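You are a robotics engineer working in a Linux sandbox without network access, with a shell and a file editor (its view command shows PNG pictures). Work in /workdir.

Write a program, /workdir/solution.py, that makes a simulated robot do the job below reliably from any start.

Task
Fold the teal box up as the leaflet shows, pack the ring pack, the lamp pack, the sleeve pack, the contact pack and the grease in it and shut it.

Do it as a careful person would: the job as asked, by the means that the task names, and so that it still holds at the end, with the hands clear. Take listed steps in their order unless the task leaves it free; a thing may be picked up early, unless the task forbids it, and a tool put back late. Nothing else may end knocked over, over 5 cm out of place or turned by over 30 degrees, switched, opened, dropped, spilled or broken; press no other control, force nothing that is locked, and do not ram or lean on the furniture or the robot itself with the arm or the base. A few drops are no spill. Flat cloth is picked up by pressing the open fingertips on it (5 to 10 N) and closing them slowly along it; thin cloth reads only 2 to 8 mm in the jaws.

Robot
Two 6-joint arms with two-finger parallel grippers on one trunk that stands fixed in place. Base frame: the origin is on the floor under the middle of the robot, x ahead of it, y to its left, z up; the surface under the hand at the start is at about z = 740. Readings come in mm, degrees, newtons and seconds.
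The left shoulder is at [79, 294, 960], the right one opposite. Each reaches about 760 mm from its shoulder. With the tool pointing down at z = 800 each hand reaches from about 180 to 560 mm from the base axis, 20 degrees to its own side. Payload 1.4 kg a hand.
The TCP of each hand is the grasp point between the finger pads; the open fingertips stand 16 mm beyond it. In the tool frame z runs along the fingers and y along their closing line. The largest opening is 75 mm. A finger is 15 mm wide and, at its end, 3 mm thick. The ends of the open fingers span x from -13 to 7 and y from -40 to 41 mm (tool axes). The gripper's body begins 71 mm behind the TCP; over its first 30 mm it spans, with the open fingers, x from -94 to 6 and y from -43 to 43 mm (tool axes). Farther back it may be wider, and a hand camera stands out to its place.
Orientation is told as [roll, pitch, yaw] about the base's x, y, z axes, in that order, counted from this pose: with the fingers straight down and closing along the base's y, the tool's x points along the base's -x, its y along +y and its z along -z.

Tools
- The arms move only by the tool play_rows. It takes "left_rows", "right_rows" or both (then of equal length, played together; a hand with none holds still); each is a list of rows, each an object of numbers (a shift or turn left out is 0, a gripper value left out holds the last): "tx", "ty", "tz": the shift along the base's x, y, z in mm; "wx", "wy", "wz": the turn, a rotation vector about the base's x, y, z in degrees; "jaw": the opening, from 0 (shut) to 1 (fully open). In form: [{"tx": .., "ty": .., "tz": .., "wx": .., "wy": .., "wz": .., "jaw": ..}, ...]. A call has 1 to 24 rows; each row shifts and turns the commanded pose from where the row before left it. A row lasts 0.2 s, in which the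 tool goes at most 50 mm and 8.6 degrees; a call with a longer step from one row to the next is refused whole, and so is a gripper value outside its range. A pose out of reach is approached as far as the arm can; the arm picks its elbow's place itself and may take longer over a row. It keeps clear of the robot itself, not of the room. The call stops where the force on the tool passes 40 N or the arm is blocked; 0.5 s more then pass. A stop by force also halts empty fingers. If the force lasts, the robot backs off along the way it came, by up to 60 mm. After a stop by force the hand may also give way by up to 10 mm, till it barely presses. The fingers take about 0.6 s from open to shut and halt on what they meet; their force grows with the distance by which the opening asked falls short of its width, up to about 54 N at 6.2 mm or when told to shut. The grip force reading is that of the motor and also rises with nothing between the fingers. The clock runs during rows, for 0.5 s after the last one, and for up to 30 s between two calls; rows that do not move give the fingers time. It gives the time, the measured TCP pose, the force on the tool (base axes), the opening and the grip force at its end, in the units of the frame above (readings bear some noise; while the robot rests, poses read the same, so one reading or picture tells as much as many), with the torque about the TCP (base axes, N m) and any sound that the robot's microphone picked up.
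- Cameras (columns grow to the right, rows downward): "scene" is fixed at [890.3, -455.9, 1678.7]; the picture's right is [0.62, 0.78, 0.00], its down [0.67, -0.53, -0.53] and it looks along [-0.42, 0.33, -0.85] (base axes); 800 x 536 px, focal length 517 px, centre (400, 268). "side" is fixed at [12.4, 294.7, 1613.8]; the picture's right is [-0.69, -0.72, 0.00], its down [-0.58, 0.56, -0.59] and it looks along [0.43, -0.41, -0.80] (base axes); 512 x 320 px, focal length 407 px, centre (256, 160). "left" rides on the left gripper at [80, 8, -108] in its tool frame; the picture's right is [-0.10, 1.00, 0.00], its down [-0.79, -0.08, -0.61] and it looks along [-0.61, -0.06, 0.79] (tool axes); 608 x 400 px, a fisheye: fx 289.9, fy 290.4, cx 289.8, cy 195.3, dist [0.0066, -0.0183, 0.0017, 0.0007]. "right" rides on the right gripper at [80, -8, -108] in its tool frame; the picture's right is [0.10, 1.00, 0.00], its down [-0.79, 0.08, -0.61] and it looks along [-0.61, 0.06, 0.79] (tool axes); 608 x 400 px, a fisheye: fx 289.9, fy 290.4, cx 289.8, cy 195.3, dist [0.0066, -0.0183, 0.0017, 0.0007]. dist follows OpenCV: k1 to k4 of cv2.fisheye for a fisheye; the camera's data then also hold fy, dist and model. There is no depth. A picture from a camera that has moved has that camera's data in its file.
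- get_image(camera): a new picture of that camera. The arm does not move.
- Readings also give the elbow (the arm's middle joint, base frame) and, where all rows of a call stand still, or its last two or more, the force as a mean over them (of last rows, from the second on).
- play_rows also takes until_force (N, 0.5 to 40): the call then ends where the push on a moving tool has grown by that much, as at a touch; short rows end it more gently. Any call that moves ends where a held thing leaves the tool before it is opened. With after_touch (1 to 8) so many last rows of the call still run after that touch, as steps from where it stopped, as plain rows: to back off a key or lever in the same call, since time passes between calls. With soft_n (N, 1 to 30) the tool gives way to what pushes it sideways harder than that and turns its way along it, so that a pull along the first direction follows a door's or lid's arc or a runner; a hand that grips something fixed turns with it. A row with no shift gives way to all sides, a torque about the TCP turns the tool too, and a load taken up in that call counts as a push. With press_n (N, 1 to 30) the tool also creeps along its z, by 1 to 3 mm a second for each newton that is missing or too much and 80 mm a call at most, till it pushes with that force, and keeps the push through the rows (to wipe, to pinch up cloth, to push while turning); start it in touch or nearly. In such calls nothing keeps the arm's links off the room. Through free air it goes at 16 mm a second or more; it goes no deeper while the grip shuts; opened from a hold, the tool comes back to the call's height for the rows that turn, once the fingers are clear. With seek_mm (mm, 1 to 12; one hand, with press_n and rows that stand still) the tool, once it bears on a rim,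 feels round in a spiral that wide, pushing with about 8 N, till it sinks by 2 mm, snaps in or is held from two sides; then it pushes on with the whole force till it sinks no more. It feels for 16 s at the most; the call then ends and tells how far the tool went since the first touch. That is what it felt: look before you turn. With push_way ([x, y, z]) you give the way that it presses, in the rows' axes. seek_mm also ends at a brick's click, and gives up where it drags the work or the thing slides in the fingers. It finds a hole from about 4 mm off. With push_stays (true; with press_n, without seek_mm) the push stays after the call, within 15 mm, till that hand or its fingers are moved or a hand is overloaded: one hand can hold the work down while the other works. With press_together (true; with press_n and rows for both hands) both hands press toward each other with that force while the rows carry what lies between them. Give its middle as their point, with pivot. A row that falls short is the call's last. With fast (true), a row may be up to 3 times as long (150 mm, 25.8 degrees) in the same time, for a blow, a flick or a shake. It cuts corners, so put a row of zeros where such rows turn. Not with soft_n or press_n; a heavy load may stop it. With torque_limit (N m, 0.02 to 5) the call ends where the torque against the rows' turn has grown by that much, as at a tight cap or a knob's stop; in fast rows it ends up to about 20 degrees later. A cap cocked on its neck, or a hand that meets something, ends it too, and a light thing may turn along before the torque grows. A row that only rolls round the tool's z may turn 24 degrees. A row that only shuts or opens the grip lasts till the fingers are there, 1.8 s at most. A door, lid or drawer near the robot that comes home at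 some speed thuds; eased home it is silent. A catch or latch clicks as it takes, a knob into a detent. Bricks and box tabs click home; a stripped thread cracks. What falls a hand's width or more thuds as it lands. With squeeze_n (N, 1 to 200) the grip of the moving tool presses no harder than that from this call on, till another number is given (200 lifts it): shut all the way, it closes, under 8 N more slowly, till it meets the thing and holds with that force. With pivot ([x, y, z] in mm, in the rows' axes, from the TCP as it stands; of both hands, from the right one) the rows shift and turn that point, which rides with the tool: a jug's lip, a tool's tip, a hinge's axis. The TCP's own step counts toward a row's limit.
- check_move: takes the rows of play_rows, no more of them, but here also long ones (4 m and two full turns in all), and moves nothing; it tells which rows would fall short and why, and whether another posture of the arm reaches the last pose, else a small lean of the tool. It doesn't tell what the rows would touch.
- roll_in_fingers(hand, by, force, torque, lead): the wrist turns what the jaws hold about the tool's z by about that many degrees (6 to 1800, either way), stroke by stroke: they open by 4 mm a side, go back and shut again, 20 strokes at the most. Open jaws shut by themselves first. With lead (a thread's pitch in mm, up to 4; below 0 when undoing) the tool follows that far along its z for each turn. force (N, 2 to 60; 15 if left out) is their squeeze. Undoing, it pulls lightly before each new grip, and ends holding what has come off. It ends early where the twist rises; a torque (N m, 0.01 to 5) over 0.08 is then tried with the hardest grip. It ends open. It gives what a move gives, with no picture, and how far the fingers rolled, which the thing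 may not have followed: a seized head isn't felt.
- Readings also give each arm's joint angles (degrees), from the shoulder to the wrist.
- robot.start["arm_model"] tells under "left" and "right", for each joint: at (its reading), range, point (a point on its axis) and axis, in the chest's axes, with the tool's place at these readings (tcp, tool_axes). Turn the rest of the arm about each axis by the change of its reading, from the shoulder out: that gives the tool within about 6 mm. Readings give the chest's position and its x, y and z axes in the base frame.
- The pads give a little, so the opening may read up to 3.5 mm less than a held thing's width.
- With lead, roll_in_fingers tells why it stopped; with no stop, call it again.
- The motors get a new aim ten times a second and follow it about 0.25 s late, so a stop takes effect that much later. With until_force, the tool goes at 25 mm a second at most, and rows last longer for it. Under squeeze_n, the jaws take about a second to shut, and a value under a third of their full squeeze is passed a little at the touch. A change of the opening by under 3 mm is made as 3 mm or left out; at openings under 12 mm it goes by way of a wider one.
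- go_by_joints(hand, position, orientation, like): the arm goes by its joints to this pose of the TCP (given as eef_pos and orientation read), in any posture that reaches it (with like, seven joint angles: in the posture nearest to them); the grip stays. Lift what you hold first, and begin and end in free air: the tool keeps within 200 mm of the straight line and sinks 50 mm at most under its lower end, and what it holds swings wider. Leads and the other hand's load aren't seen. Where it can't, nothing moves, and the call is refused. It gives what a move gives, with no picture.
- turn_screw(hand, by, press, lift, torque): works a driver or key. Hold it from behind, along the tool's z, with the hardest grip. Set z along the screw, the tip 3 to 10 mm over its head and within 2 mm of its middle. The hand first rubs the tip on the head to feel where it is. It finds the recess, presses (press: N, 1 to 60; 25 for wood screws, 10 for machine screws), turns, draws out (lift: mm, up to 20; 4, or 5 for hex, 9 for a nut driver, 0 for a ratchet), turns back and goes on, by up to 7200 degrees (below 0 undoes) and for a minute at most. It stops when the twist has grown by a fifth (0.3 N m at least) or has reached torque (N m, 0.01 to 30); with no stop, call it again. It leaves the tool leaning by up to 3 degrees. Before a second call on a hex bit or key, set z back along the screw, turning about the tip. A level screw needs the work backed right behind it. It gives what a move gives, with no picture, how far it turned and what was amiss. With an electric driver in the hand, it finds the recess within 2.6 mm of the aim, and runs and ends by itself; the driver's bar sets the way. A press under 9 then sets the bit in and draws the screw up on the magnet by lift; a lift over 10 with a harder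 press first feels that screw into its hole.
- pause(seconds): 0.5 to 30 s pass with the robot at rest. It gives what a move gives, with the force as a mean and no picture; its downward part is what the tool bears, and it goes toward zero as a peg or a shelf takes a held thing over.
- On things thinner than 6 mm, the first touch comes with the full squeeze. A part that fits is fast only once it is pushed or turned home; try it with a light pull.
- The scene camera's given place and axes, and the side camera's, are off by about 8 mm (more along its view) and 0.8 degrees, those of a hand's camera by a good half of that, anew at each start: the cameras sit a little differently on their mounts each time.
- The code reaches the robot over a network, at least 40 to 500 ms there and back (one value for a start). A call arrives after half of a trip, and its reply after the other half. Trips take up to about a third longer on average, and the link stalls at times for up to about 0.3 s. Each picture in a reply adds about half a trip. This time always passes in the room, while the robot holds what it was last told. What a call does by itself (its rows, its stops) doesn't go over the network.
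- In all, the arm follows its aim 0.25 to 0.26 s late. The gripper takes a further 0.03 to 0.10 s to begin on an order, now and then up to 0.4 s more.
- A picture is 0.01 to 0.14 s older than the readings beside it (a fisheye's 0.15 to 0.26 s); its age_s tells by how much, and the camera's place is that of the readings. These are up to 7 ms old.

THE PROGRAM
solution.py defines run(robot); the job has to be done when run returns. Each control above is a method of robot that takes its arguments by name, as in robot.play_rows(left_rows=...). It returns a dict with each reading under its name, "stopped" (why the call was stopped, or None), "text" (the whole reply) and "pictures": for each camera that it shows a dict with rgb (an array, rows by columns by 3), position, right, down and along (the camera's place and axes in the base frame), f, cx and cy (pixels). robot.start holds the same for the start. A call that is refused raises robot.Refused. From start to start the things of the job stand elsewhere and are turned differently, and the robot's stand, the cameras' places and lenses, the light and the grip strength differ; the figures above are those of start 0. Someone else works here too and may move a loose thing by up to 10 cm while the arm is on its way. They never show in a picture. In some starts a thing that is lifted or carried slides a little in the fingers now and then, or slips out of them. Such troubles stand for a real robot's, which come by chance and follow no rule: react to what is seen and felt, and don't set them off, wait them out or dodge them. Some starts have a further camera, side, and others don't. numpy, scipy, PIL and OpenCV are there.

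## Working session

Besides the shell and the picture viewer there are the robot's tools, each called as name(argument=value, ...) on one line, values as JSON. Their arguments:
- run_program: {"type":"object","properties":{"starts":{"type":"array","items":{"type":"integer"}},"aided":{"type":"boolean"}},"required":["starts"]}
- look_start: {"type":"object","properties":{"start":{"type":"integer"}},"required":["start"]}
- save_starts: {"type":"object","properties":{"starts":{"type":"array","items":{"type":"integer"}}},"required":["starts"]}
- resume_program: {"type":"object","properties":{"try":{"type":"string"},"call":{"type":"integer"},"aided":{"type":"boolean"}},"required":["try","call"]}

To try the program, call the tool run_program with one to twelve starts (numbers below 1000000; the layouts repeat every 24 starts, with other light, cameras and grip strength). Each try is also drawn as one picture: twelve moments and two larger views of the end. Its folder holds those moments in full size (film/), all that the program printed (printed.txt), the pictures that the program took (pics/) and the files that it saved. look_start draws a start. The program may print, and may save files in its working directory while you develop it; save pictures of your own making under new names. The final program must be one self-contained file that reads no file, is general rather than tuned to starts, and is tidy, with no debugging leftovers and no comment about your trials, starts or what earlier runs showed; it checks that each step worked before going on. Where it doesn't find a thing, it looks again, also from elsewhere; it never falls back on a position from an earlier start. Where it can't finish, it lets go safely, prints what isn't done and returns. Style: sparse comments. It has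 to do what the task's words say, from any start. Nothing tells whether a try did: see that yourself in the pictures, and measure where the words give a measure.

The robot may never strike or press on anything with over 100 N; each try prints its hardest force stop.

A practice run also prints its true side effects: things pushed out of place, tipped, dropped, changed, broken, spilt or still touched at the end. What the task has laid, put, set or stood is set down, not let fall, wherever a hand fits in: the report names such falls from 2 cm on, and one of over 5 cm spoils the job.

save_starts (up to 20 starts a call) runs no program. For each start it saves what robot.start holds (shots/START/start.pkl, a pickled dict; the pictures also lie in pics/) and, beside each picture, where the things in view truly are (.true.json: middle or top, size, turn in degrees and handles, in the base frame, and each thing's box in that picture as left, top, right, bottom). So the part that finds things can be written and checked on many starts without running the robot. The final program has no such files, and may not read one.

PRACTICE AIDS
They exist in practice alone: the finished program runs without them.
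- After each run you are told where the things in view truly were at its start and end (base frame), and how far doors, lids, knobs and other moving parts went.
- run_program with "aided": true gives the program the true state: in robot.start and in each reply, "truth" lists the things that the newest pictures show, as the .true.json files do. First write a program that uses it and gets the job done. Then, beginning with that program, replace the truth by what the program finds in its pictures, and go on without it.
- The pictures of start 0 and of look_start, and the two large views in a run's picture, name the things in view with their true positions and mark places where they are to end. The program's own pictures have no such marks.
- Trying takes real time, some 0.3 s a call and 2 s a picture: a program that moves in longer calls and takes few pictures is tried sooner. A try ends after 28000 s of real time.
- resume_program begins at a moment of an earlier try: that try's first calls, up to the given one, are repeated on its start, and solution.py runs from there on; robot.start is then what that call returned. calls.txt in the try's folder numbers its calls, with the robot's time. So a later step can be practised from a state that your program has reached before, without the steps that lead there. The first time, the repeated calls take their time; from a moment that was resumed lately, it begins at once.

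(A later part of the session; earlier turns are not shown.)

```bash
        return {pitch: max((self.grip_room(relief, x, y, body, pitch) - cost, body) for cost, body in bodies) for pitch in pitches}

    def fetch(self, name):
        """Draws a thing that lies out of reach nearer, under the fingertips."""
        height, (x, y, _) = GOODS[name][2], self.goods[name]
        p = self.local(vec(x, y, TABLE + height))
        a = self.radial("left", p)[0]
        p, q = p - heading(a) * 3, p - heading(a) * 85

        def ways(body, tilt):
            return [Way(point, tool(a + body, tilt, a), 0, at=TIP) for point in (p + Z * 45, p, q)]

        self.fly(left=ways(*self.easiest("left", ways, lambda body, tilt: tilt / 8, (90, -90), range(32, 63, 5)))[:1])
        pull = -heading(a) * 3 - Z * 6
        self.go(left=landing(p) + [Way(p, force=-Z * 6), Way(p, force=pull), Way(q, force=pull), Way(force=-Z * 6),
                                   Way(q + Z * 10), Way(q + Z * 90)], step=14)
        self.goods[name][:2] = self.world(q)[:2]
        self.hunt(name)

    def take_up(self, name, pitches):
        """Grips the thing and gives the hand's lean and turn. None where it can't be had with such a lean."""
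        width = GOODS[name][1]
        for _ in range(7):
            room, pitch, body = max((min(room, 6) - abs(pitch - 14) / 10, pitch, body)
                                    for pitch, (room, body) in self.grips(name, pitches).items())
            if room < -2.5:
                return None
            was, R = self.goods[name], tool(body, pitch, body)
            p = vec(*was[:2], TABLE)
            self.fly(left=[self.placed(p + Z * 90, R, 75)])
            self.go(left=[self.placed(p + Z * 60, R), self.placed(p + Z * 38, R), Way(), Way()], step=25)
            if not self.find(name, [self.view("left")]):
                self.hunt(name)
                continue
            now = self.goods[name]
            if np.linalg.norm((now - was)[:2]) > 14 or (name != "grease" and abs(wrap(2 * (now - was)[2])) > 24):
                self.rise("left")
                continue
            p = vec(*now[:2], TABLE)
            self.go(left=[self.placed(p + Z * 30, R)])
            self.trim("left")
            self.go(left=[self.placed(p + Z * 16, R), self.placed(p + Z * 7, R), Way()], step=12)
            if abs(self.shut_jaws("left", 20) - width + 1) < 5:
                return pitch, body
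            self.go(left=[Way(jaw=75)] * 3 + [self.placed(p + Z * 90, R)], squeeze_n=200)
            self.hunt(name)
        raise Trouble(f"the {name} could not be picked up")

    def carry_to(self, name, p, R, over):
        """Takes what the hand holds to p on the table or in the box, `over` mm above them, and lets it go there."""
        width, grip = GOODS[name][1], self.tip("left")
        try:
            self.go(left=[Way(grip + Z * (over + 8))], step=25)
            p = p + Z * grip[2]
            self.fly(left=[self.placed(p + Z * (over + 4), R)])
            self.go(left=[self.placed(p + Z * 26, R)], step=20)
            self.trim("left")
            self.go(left=[self.placed(p + Z * 8, R), self.placed(p - Z * 2, R), Way()], step=12)
        except Trouble:
            if self.opening("left") > width - 9:
                raise
        held = self.opening("left") > width - 9
        here = self.tip("left")
        self.go(left=[Way(jaw=width + 9 if held else None)] * 3 + [Way(here + Z * 25), Way(here + Z * 95)], step=25, squeeze_n=200)
        self.goods[name] = vec(*self.world(here)[:2], bearing(R[:, 1]) + 90)
        return held

    def spot_for(self, name, taken, pitch):
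        """A bare place out of the way, and the hand's turn and lean there."""
        others = np.any([self.footprint(other) for other in GOODS if other != name], 0)
        free = np.minimum(np.minimum(clearance(~self.bare | others), clearance(self.tall)), clearance(taken) + 14)
        reach = np.linalg.norm((GRID - self.arms["left"].base)[..., :2], axis=-1)
        way = np.linalg.norm(GRID[..., :2] - self.goods[name][:2], axis=-1)
        merit = np.minimum(free, 58) - np.maximum(reach - 545, 0) / 3 - way / 60 - 99 * (free < 38)
        relief, found = self.relief(name), []
        for _ in range(8):
            cell = np.unravel_index(np.argmax(merit), merit.shape)
            x, y, _ = GRID[cell]
            a = bearing(GRID[cell] - self.arms["left"].base)
            found += [(min(self.grip_room(relief, x, y, a + off, lean), 6) + merit[cell] / 3 - abs(off) / 30 - abs(lean - pitch) / 7
                       - max(lean - 28, 0) / 5, x, y, a + off, lean)
                      for off in (0, 35, -35, 70, -70) for lean in (pitch, pitch - 7, pitch + 7, pitch - 14, pitch + 14)]
            merit[np.linalg.norm(GRID - GRID[cell], axis=-1) < 45] -= 99
        return max(found)[1:]

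    def set_aside(self, name, taken):
        for _ in range(4):
            if grip := self.take_up(name, range(-7, 43, 7)):
                x, y, body, pitch = self.spot_for(name, taken, grip[0])
                across = region(np.array([self.goods[name], (x, y, 0)]))
                over = 100 if (across & self.tall).any() else 34
                if self.carry_to(name, vec(x, y, TABLE), tool(body, pitch, body), over):
                    return
                self.hunt(name)
            else:
                self.fetch(name)
        raise Trouble(f"the {name} could not be put aside")

    def clear_bench(self):
        """Puts aside whatever lies where the blank will be slid and folded."""
        taken = np.any([region(oblong(*patch)) for patch in NEEDED], 0)
        for share in np.linspace(0, 1, 6):
            place = self.state[BOX] + share * np.r_[(BENCH - self.state[BOX])[:2], self.offset(*BENCH)[1]]
            taken |= region(oblong(place, -165, -155, 165, 300), oblong(place, -108, -212, 108, 360))
        for name in sorted(GOODS, key=lambda name: -self.goods[name][1]):
            if (self.footprint(name) & taken).any():
                self.set_aside(name, taken)

    def pack(self, name):
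        for _ in range(5):
            self.look("left", 0, -40)
            if not self.take_up(name, range(0, 36, 7)):
                self.set_aside(name, region(oblong(self.state[BOX], -125, -115, 125, 380)))
                continue
            slot = vec(*GOODS[name][4], CARD)

            def ways(pitch):
                return [Way(slot + Z * up, tool(90, pitch, 90), at=TIP) for up in (5, 80)]

            lean = np.degrees(np.arccos(-self.want["left"].R[2, 2]))
            pitch, = self.easiest("left", ways, lambda pitch: abs(pitch - lean) / 7, (7, 14, 21))
            self.carry_to(name, self.world(slot), self.axes @ tool(90, pitch, 90), 72)
            self.fly(left=[Way(jaw=75)] + self.above("left", slot))
            if not self.find(name, [self.view("left")], TABLE + CARD, 7):
                self.hunt(name)
            x, y, _ = self.local(vec(*self.goods[name][:2], TABLE))
            if abs(x) < 95 and abs(y) < 75:
                self.packed.add(name)
                return
        raise Trouble(f"the {name} could not be packed")
EOF
cat > src/f_fold.py <<'EOF'
# ---------------------------------------------------------------- folding

def ear_way(s, splay, ramp, side, ear, jaw=None):
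    """The left hand on a front ear, with the blank's front end raised to a ramp."""
    T, S = turn(X, -ramp), turn(Y, -s * side) @ turn(X, -ear)
    p = vec(0, 139, 1.5) + T @ (vec(s * 101.5, -222, 0) + S @ vec(s * 33, -39, 0))
    return Way(p, T @ S @ turn(Z, -s * splay) @ np.array([-s * X, s * Z, Y]).T, jaw, at=TIP)


def side_way(angle, press=0):
    S = turn(Y, 90 - angle)
    return Way(vec(101.5, 35, 1.5) + S @ Z * 28, S @ astride(0, -90, 0, -20), force=-Z * press, at=TIP)


def rolling_way(front, inner, r, roll, pitch, jaw, push):
    """The left hand's inner finger on the inner wall, r from its crease."""
    def along(a):
        return turn(X, -a) @ -Y

    normal = along(front + inner + 90)
    p = vec(22, -86.8, 1.5) + along(front) * 52.9 + along(front + min(inner, 90)) * 6.8 + along(front + inner) * r
    return Way(p - normal * 1.5, astride(270, -90, roll, pitch), jaw, normal * push, finger(-1, jaw))


def wall_way(x, pitch):
    return Way(vec(x, -83.3, 26), astride(270, -90, 0, pitch), at=TIP)


def tipped(way, roll, nose):
    """The waypoint, carried along as the tray is tipped on its side's edge and on its front edge."""
    T, O = turn(Y, roll) @ turn(X, nose), vec(103 * np.sign(roll), -88, 0)
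    return Way(O + T @ (way.point - O), T @ way.R, way.jaw, way.force, way.at)


def lid_way(back, lid, tilt, along, x, off=5, force=None):
    """The right hand's fingertips on the lid's outside."""
    p = vec(0, 86.4, 1.5) + turn(X, back) @ Y * 52.8 + turn(X, back + lid) @ vec(x, along, -off)
    return Way(p, astride(np.interp(lid, (12, 54), (15, 55)), 90, -tilt, 0), force=force, at=TIP)


class Folder(Goods):
    # -------- the flat blank

    def bring(self, x, y, yaw):
        """Slides the blank under the fingertips of both hands."""
        for attempt in range(6):
            shift, spin = self.offset(x, y, yaw)
            if np.linalg.norm(shift) < 7 + 2 * attempt and abs(spin) < 2.5 + attempt / 2:
                return
            n = int(np.linalg.norm(shift) / 20 + abs(spin) / 5) + 2
            paths = {h: [turn(Z, spin * k) @ p + shift * k for k in np.linspace(0, 1.2, n + 1)]
                     for h, p in (("left", vec(70, -170, 3)), ("right", vec(-50, 130, 3)))}
            self.rise(*HANDS)
            self.fly(**{h: [Way(P[0] + Z * 90, self.lean(h, P[0]), 0, at=TIP)] for h, P in paths.items()})
            self.go(**{h: landing(P[0]) + [Way(P[0], force=-Z * 9)]
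                       + [Way(b, self.lean(h, b), force=unit(b - a) * 5 - Z * 9) for a, b in zip(P, P[1:])]
                       + [Way(force=-Z * 9), Way(), Way(P[-1] + Z * 25), Way(P[-1] + Z * 100)] for h, P in paths.items()})
            self.put(x, y, yaw)
            self.look("right", 0, 160, 16 + np.linalg.norm(shift) / 6 + abs(spin) / 2)
            self.look("left", 0, -120, 0)
        raise Trouble("the blank could not be slid into place")

    def crack(self, s):
        """One fingertip holds the side down while the other takes its front ear up a little."""
        edge = vec(124 * s, -152.5, -1.5)

        def posture(body, roll, pitch, jaw, press, y):
            return Way(vec(edge[0], y, 0), astride(270, body, roll, pitch), None, -Z * press, finger(np.sign(body), jaw))

        body, low = self.easiest("right", lambda body, pitch: [posture(body, -8, pitch, 75, 0, -71), posture(body, 15, pitch, 70, 18, -58)],
                                 lambda body, pitch: abs(pitch) * .3 + (body > 0), (90, -90), range(-24, 25, 4))
        top, high = self.easiest("right", lambda top, pitch: [posture(body, top, pitch, 55, 11, -63)],
                                 lambda top, pitch: abs(pitch - low) * .1 + (50 - top) * .4, (50, 42), range(-16, 17, 4))
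        inner = np.sign(body)

        def way(roll, span, jaw, press):
            R = astride(270, body, roll, np.interp(roll, (15, top), (low, high)))
            return Way(pin, R, jaw, (Y * .1 - Z) * press, finger(inner, span))

        self.fly(right=[Way(edge + Z * 95, astride(270, body, -8, low), 75, at=finger(-inner, 75))])
        self.go(right=landing(edge) + [Way(edge + Y * k, force=Y * 2 - Z * 3) for k in (0, 6, 12, 17)])
        pin = self.tip("right", finger(inner, 75)) * [1, 1, 0] + Z * 3
        self.go(right=[way(-4, 75, 75, 6), way(-4, 75, 75, 20)], step=25)
        self.go(right=[way(-4, 72, 0, 20)] * 5, squeeze_n=8)
        span, roll = self.opening("right"), -4
        if span > 45:
            with contextlib.suppress(Trouble):
                self.go(right=[way(roll := a, np.interp(a, (-4, top), (span, span - 14)), 0, np.interp(a, (15, top), (20, 11)))
                               for a in np.linspace(-4, top, 10)[1:]])
        self.go(right=[way(roll, w, 75, 3) for w in np.linspace(self.opening("right"), 75, 4)[1:]]
                + [Way(pin + Z * 25), Way(pin + Z * 110, way(15, 0, 0, 0).R)], squeeze_n=200)
        self.measure("right", END[s] + " front ear", 15, 12, 90 * s, -70, 8)

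    def twist(self, s):
        """The left hand takes the ear by its faces, lifts the blank's front end and turns the side up."""
        ear = END[s] + " front ear"
        for _ in range(5):
            if self.angles[ear] < 12:
                self.park("left")
                self.rise("right")
                self.crack(s)
        if self.angles[ear] < 8:
            raise Trouble(f"the {ear} stays flat")
        self.hold("right", vec(0, 200, 3), 24)
        self.look("left", 60 * s, -110)
        splay, = self.easiest("left", lambda splay: [ear_way(s, splay, *at) for at in ((0, 0, 30), (22, 0, 0), (22, 60, 0), (22, 115, 0))],
                              lambda splay: abs(splay - 4) / 5, range(-8, 21, 4))
        grip = ear_way(s, splay, 0, 0, 30, 34)
        self.fly(left=[Way(grip.point + vec(0, -60, 60), grip.R, 34, at=TIP)])
        self.go(left=[Way(grip.point + vec(0, -58, 22)), Way(grip.point + vec(0, -42, 8))], step=12)
        self.trim("left")
        self.go(left=[Way(grip.point + vec(0, -30, 3)), grip], step=10)
        self.expect(ear, 10, 12)
        self.pinch("left", ear)
        self.go(left=[ear_way(s, splay, 22 * k, 0, 30 * (1 - k)) for k in (.3, .6, 1)]
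                + [ear_way(s, splay, 22, a, 0) for a in (*range(15, 106, 15), 115, 115, 100, 80, 62)], step=30)
        rest = ear_way(s, splay, 22, 62, 0)
        self.go(left=[Way(jaw=22)] * 3 + [backed(rest, 35, 22), Way(backed(rest, 35, 22).point + Z * 50)])
        self.measure("left", END[s] + " side", 60, 25, 60 * s, -60, 8)

    def lay(self, name, along, press, dwell):
        """The right hand lays a standing flap right over, so that it springs back to upright."""
        O, out = crease(name)
        O, e = O + Y * along, heading(out)
        start = O + e * 45 + Z * 30
        body, roll, pitch = self.easiest(
            "right", lambda *how: [Way(p, astride(out, *how), at=TIP) for p in (start, start + Z * 60, O - e * 50)],
            lambda body, roll, pitch: (abs(roll + 10) + abs(pitch)) / 10, (90, -90), range(-30, 31, 10), range(-30, 31, 10))
        self.fly(right=[Way(start + Z * 65, astride(out, body, roll, pitch), 0, at=TIP)])
        self.go(right=[Way(start), Way(O + e * 15 + Z * 30)], step=15)
        extra = self.urge("right", Way(O - e * 15 + Z * 30, force=-e * 2.5 - Z), -e, 0, 3, 30)
        extra = self.urge("right", Way(O - e * 28 + Z * 21, force=-e * 3 - Z * 3), -e, extra, 3, 30)
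        self.go(right=[Way(O - e * (29 + extra * k) + Z * z, force=-e * f - Z * 5) for z, k, f in ((15, .8, 2.2), (10, .6, 1.4), (6, .4, .7))]
                + [Way(force=-Z * press)] * dwell, step=6)
        self.go(right=[Way(O + e * x + Z * z) for x, z in ((-20, 25), (10, 38), (35, 50), (35, 100))], step=20)

    def set_side(self, s):
        self.hold("left", vec(0, -170, 3), 24)
        self.look("right", 60 * s, 40)
        self.lay(END[s] + " side", 0, 11, 4)
        self.expect(END[s] + " front ear", 5, 10)
        self.measure("right", END[s] + " side", 88, 15, 60 * s, 40, 6)

    def sweep(self, h, s, t, first, last):
        """Shut fingertips, low on the ear, swing it round the side's end."""
        O = vec(s * 101.5, t * 83, 16)

        def point(a, off):
            return O + turn(Z, s * t * a) @ vec(s * off, t * 39, 0)

        def slant(a, p):
            toward = 180 + t * 90 + s * t * np.interp(a, (0, 170), (-15, 25))
            return self.easiest(h, lambda body, tilt: [Way(p, tool(body, tilt, body), at=TIP)],
                                lambda body, tilt: abs(body - toward) * .12 + abs(tilt - 40) * .2,
                                range(110 + t * 90, 251 + t * 90, 10), (26, 33, 40, 46))

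        start, ends = point(first, 34), (first, 90, last)
        slants = np.array([slant(first, start), slant(90, point(90, 5)), slant(last, point(last, 5))])
        ways = []
        for a in (*range(first, last - 5, 15), last):
            body, tilt = (np.interp(a, ends, column) for column in slants.T)
            ways.append(Way(point(a, 5), tool(body, tilt, body), force=unit(point(a, 0) - point(a, 5)) * np.interp(a, (130, 174), (1.5, 3))))
        self.fly(**{h: [Way(start + Z * 80, ways[0].R, 0, at=TIP)]})
        self.go(**{h: [Way(start + Z * 10), Way(start)] + ways + [Way(force=ways[-1].force)] * 4}, step=20)
        self.go(**{h: [Way(O + vec(-s * x, -t * y, z)) for x, y, z in ((40, 36, 0), (75, 25, 0), (75, 25, 85))]}, step=25)

    def fold_ear(self, s, t):
        h = "right" if t > 0 else "left"
        if t > 0:
            self.hold("left", vec(0, -170, 3), 24)
        else:
            self.hold("right", vec(0, 62, 3), 24, tool(200, 24, 235))
        name = END[s] + (" back ear" if t > 0 else " front ear")
        self.sweep(h, s, t, 0, 158)
        self.measure(h, name, 80, 35, 60 * s, 110 * t, 6)

    def roll_front(self):
        """The right hand keeps the near side upright while the left rolls the front wall over the ears."""
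        self.rise(*HANDS)
        self.look("right", 40, 40)
        grip, R = side_way(self.angles["near side"]), astride(270, -90, -56, 0)
        self.fly(right=[backed(grip, 75, 45)], left=[Way(vec(22, -250, 110), R, 0, at=TIP)])
        self.go(right=[grip], left=[Way(vec(22, -240, 45))], step=20)
        self.pinch("right", "near side")
        if self.angles["front"] < 25:
            O, T = vec(-60, 330, 0), rotvec(unit(vec(-1, -.3, 0)) * 4.5)
            self.go(right=[Way(O + T @ (grip.point - O), T @ grip.R)], step=8)
        self.go(left=[Way(vec(22, -215, 12)), Way(vec(22, -180, 10))], step=15)
        self.go(right=[grip, side_way(self.angles["near side"], 16)], left=[Way(vec(22, -178, 20))], step=8)
        for name, angle in (("front", 50), ("rim", 45), ("inner", 30)):
            self.expect(name, angle, 35)
        self.go(left=[rolling_way(front, inner, 33, roll, pitch, 0, 1.5) for front, inner, roll, pitch in (
            (20, 8, -56, 0), (30, 8, -52, 0), (40, 8, -48, 0), (50, 10, -44, -2), (62, 12, -40, -5), (74, 14, -34, -8))], step=15)
        self.go(right=[side_way(92, 16)] * 2, step=8)
        self.go(left=[rolling_way(*row) for row in (
            (87, 18, 36, -28, -11, 15, 2), (90, 32, 36, -24, -14, 30, 3), (90, 46, 36, -21, -15, 45, 3.5), (90, 60, 36, -18, -16, 58, 3.5),
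            (90, 75, 38, -15, -24, 50, 4), (90, 90, 38, -12, -24, 50, 4), (90, 105, 38, -10, -24, 52, 4))], step=15)
        self.go(left=[Way(vec(22, -70, z), astride(270, -90, roll, -24), 52, -Z * press, TIP)
                      for z, roll, press in ((45, -8, 4), (34, -6, 5), (20, -4, 6), (8, -4, 7), (8, -4, 7), (8, -4, 7))], step=10)
        self.go(left=[Way(vec(22, -74, 9), jaw=36), Way(vec(22, -78, 9), jaw=24), Way()], step=10)
        self.go(left=[Way(vec(22, -83, 9), jaw=0)] * 4, squeeze_n=200)
        closed = 6 < self.opening("left") < 12
        self.go(left=[Way(jaw=40)] * 3 + [Way(vec(22, -83, 115))], right=[Way(), Way(jaw=35), Way(), Way(), Way(vec(101, 60, 115))])
        if closed:
            for name, angle in (("front", 90), ("rim", 75), ("inner", 105)):
                self.expect(name, angle, 12)
        for name in END.values():
            self.expect(name + " side", 90, 6)
            self.expect(name + " front ear", 90, 6)
        self.look("left", 0, -90, 8)

    def press_tabs(self):
        self.park("left")
        for x, press in ((30, 17), (0, 27), (55, 33), (-50, 33)):
            p = vec(x, -83, 57)
            if self.clicks < 2:
                def ways(tilt):
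                    return [Way(p, tool(180, tilt, 180), force=-Z * press, at=TIP)]

                self.fly(right=[Way(p + Z * 50, ways(*self.easiest("right", ways, lambda tilt: tilt / 8, (4, 10, 16, 22)))[0].R, 0, at=TIP)])
                self.go(right=[Way(p + Z * 18)], step=15)
                self.trim("right")
                self.go(right=landing(p) + [Way(p, force=-Z * press)] * 4 + [Way(), Way(p + Z * 55)], step=12)
        self.park("right")

    # -------- the tray

    def take_wall(self):
        """The left hand grips the front wall, unless it does already."""
        if self.holding.get("left") != "wall":
            self.look("left", 0, -60)
            grip = wall_way(*self.easiest("left", lambda *how: [wall_way(*how), backed(wall_way(*how), 75, 44)],
                                          lambda x, pitch: abs(x - 25) / 10 + abs(pitch + 12) / 4, (25, 45), (-12, -20, -27)))
            self.fly(left=[backed(grip, 80, 44)])
            self.go(left=[grip], step=20)
            self.pinch("left", "front wall")
            self.holding["left"] = "wall"
        return Way(self.local(self.want["left"].point), self.axes.T @ self.want["left"].R, at=TIP)

    def leave_wall(self):
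        self.go(left=[Way(jaw=40)] * 3 + [Way(self.tip("left") + Z * 85)])
        del self.holding["left"]

    def move_tray(self, x, y, yaw):
        """Slides the tray by its front wall and keeps hold of it."""
        for _ in range(3):
            shift, spin = self.offset(x, y, yaw)
            if np.linalg.norm(shift) < 14 and abs(spin) < 5:
                break
            grip = self.take_wall()
            shift, spin = self.offset(x, y, yaw)
            n = int(np.linalg.norm(shift) / 25 + abs(spin) / 5) + 2
            ways = [Way(turn(Z, spin * k) @ grip.point + shift * k + Z * 3, turn(Z, spin * k) @ grip.R) for k in np.linspace(0, 1, n)[1:]]
            self.go(left=ways + [Way(ways[-1].point - Z * 3)], step=25)
            self.put(x, y, yaw)
            if np.linalg.norm(grip.R[:, 2] - wall_way(25, -12).R[:, 2]) > .1:
                self.leave_wall()
            self.look("right", 0, 170, 12)
        return self.take_wall()

    def bend(self, name, place, first, last, pitch, most):
        """With the tray tipped so that the lid is in the air, the right hand turns one of its flaps up."""
        grip = self.move_tray(*place)
        O, out = crease(name)

        def face(angle, r=22, sag=0):
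            u = turn(heading(out - 90), angle) @ heading(out)
            return Way(O + u * r - Z * sag, astride(out, 90, angle - 90, pitch), at=TIP)

        def attitude(k):
            return vec(*first) * (1 - k) + vec(*last) * k

        self.go(left=[tipped(grip, *attitude(0) * k) for k in (.25, .5, .75, 1)], step=20)
        start = Way(tipped(face(0, 30, 8), *first).point, tipped(face(38), *first).R, at=TIP)
        self.fly(right=[backed(start, 60, 64)])
        self.go(right=[backed(start, 30, 64), start], step=20)
        self.go(right=[Way(jaw=0)] * 2 + [tipped(face(38, sag=8), *first)] * 4, squeeze_n=200)
        self.expect(name, 30, 30)
        if self.opening("right") > 1.2:
            shares, rest = np.linspace(0, 1, (most - 38) // 7 + 1)[1:], .56 * most
            self.go(right=[tipped(face(38 + (most - 38) * k, sag=8 * (1 - k)), *attitude(k)) for k in shares],
                    left=[tipped(grip, *attitude(k)) for k in shares])
            self.go(right=[tipped(face(a), *last) for a in np.linspace(most, rest, 10)[1:]] + [Way(jaw=30)] * 3
                    + [tipped(face(rest, 67), *last)])
            self.go(right=[Way(self.tip("right") + Z * 40)])
            self.go(left=[tipped(grip, *attitude(1) * k) for k in (.6, .3, 0)], step=20)
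            self.expect(name, rest, 25)
        else:
            self.go(right=[Way(jaw=50)] * 2 + [backed(start, 70, 50)])
            self.go(left=[tipped(grip, *attitude(0) * k) for k in (.75, .5, .25, 0)], step=20)
        self.look("right", O[0] * .6, min(O[1], 260), 10)

    def set_back_ears(self):
        """With the sides locked, the back ears can be swept far enough to stay clear of the back wall."""
        self.move_tray(465, -90, 183)
        self.go(left=[Way(force=-Z * 10)])
        for s in (-1, 1):
            self.sweep("right", s, 1, 45, 174)
            self.expect(END[s] + " back ear", 92, 6)
        self.go(left=[Way()])

    def set_wing(self, s):
        if self.holding.get("left") != (10, 40, 3):
            self.move_tray(465, -90, 183)
            self.leave_wall()
            self.hold("left", vec(10, 40, 3), 28)
            self.look("right", 0, 240, 6)
        self.lay(END[s] + " wing", -5, 9, 12)
        self.measure("right", END[s] + " wing", 95, 15, 60 * s, 240, 6)

    def slip_under_lid(self, y, z):
        p, u = vec(62, y, z), heading(195)
        self.fly(right=[Way(p - u * 65 + Z * 120, astride(15, 90, -52, 0), 0, at=TIP)])
        self.go(right=[Way(p - u * 65 + Z * 8), Way(p)], step=20)
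        return p

    def raise_back(self):
        grip = self.move_tray(*PACKING)
        self.go(left=[tipped(grip, 0, nose) for nose in (4, 8, 12, 16, 19)], step=15)
        p = self.slip_under_lid(220, 16)
        self.go(left=[tipped(grip, 0, nose) for nose in (14, 8, 4, 0)] + [Way(force=-Z * 6)], right=[Way(p + Z * 25)], step=10)
        self.expect("back", 35, 25)
        self.expect("lid", 3, 8)
        self.go(right=[lid_way(back, back / 7, 52, 75, 55) for back in (25, 40, 55, 70, 82)]
                + [lid_way(90, 20, 52, 75, 55, force=-Y * 1.5)] + [Way(force=-Y * 1.5)] * 16, step=20)
        self.go(right=[lid_way(back, lid, 52, 100, 55, 22) for back, lid in ((75, 10), (55, 5), (42, 0))] + [Way(vec(150, 270, 150))],
                left=[Way()], step=20)
        self.park("right")
        self.leave_wall()
        self.look("left", 0, 20, 8)

    def shut(self):
        """The left hand stops the tray, then tucks the flap in while the right brings the lid down."""
        self.look("left", 0, -40)
        nail = vec(-6, 0, 16)
        self.fly(left=[Way(vec(10, -125, 120), tool(90, 52, 90), 70, at=nail)])
        self.go(left=[Way(vec(10, -110, 46)), Way(vec(10, -88, 46))], step=15)
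        self.slip_under_lid(230, 25)
        self.expect("back", 60, 30)
        self.expect("lid", 50, 35)
        self.go(right=[lid_way(back, back / 7, 52, along, x) for back, along, x in ((28, 100, 55), (42, 105, 55), (56, 115, 45), (70, 125, 35))], step=20)
        self.go(right=[lid_way(82, 12, 50, 130, 25), lid_way(88, 24, 46, 130, 15)], left=[Way(force=Y)], step=20)
        self.go(right=[lid_way(88, 36, 42, 125, 12, 3), lid_way(88, 48, 38, 115, 12, 3)], step=15)
        self.go(left=[Way(vec(10, -130, 50)), Way(vec(10, -125, 76), tool(90, 40, 90))], step=20)
        self.go(right=[lid_way(90, 58, 36, 105, 12, 2, -Z)], step=10)
        extra = self.urge("right", lid_way(90, 66, 34, 95, 12, 2, -Z * 1.5), -Z, 0, 2)
        self.go(left=[Way(vec(10, -90, 77))], step=10)
        self.urge("left", Way(vec(10, -68, 77), force=Y * 2), Y, 0, 2)
        self.urge("right", lid_way(90, 79, 32, 95, 12, 2, -Z * 2.5), -Z, extra, 2)
        self.go(left=[Way(vec(10, -100, 80)), Way(vec(10, -140, 100))], step=15)
        self.go(right=[lid_way(90, 90, 30, 95, 12, 1.5, -Z * 7)], step=8)
        self.go(right=[Way(force=-Z * 12)] * 20, step=10)
        self.go(right=[Way(), Way(self.tip("right") + Z * 10), Way(self.tip("right") + Z * 110)], step=15)
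        self.park("right")
        for name in ("back", "lid", "flap", "near wing", "far wing"):
            self.expect(name, 90, 20 if name in ("back", "lid") else 5)
        self.look("left", 0, 0, 10)
EOF
cat > src/g_job.py <<'EOF'
# ---------------------------------------------------------------- the job

class Job(Folder):
    def let_go(self):
        """Opens whatever grips, draws the hands back along their fingers and takes them away."""
        self.holding.clear()
        for h in HANDS:
            with contextlib.suppress(Trouble):
                self.resync(h)
                jaw = min(self.opening(h) + 25, 75) if self.opening(h) > 1 else None
                here = Way(self.tip(h), self.axes.T @ self.want[h].R, at=TIP)
                self.go(**{h: [Way(jaw=jaw)] * 3 + [backed(here, 35, jaw), Way(backed(here, 35, jaw).point + Z * 60)]},
                        step=20, squeeze_n=200)
        for h in HANDS:
            with contextlib.suppress(Trouble):
                self.park(h)

    def persist(self, what, step, done=None, tries=3):
        """Repeats a step till it shows as done. Without a check, getting through it is enough."""
        self.doing = what
        for _ in range(tries):
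            try:
                step()
                if done is None or done():
                    return
            except Trouble as trouble:
                print(f"{what}: {trouble}")
                self.let_go()
                self.look("left", 0, -60, 20)
                self.look("right", 0, 140, 0)
                if done and done():
                    return
        raise Trouble("it failed every time")

    def stands(self, name, least):
        return lambda: self.angles[name] > least

    def fold_tray(self):
        for s, x in ((1, max(BENCH[0], self.edge(-70) + 185)), (-1, BENCH[0])):
            self.persist("sliding the blank into place", lambda: self.bring(x, *BENCH[1:]))
            self.persist(f"raising the {END[s]} side", lambda: self.twist(s), self.stands(END[s] + " side", 42), 4)
        for s in END:
            self.persist(f"creasing the {END[s]} side", lambda: self.set_side(s), self.stands(END[s] + " side", 80))
        for t, ear in ((1, " back ear"), (-1, " front ear")):
            for s in (-1, 1):
                self.persist(f"folding the {END[s]}{ear}", lambda: self.fold_ear(s, t), self.stands(END[s] + ear, 60))
        self.persist("rolling the front wall over", self.roll_front,
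                     lambda: self.angles["front"] > 80 and self.angles["rim"] + self.angles["inner"] > 165)
        self.persist("pressing the tabs home", self.press_tabs, lambda: self.clicks >= 2, 2)

    def fold_lid(self):
        for name, *how in (("near wing", (421, -135, 193), (-19, 12), (11, 1), 0, 125),
                           ("flap", (437, -31, 164), (0, 20), (0, 2), 3, 134),
                           ("far wing", (460, -43, 141), (45, 0), (2, 7), 14, 135)):
            self.persist(f"bending the {name}", lambda: self.bend(name, *how), self.stands(name, 48))
        self.persist("creasing the back ears", self.set_back_ears)
        for s in (-1, 1):
            self.persist(f"creasing the {END[s]} wing", lambda: self.set_wing(s), self.stands(END[s] + " wing", 84))
        self.persist("raising the back wall", self.raise_back, self.stands("back", 15))

    def work(self):
        self.doing = "finding the things"
        self.survey()
        self.persist("clearing the table", self.clear_bench)
        self.fold_tray()
        self.fold_lid()
        for name in GOODS:
            self.persist(f"packing the {name}", lambda: self.pack(name), tries=2)
        self.persist("shutting the lid", self.shut, lambda: self.angles["back"] + self.angles["lid"] > 172)
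        self.park(*HANDS)


def run(robot):
    job = Job(robot)
    try:
        job.work()
    except (Trouble, robot.Refused) as trouble:
        with contextlib.suppress(robot.Refused):
            job.let_go()
        print(f"Not done: {job.doing} ({trouble}), and all that comes after it.")
EOF
sed -i '1i import contextlib\nimport itertools\n' src/a_core.py
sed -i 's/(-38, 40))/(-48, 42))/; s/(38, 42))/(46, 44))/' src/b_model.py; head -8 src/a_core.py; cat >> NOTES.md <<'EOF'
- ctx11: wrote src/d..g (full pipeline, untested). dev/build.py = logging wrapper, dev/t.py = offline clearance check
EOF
```

```text
import contextlib
import itertools

import cv2
import numpy as np
from scipy import ndimage
from scipy.optimize import least_squares
from scipy.spatial import cKDTree
```

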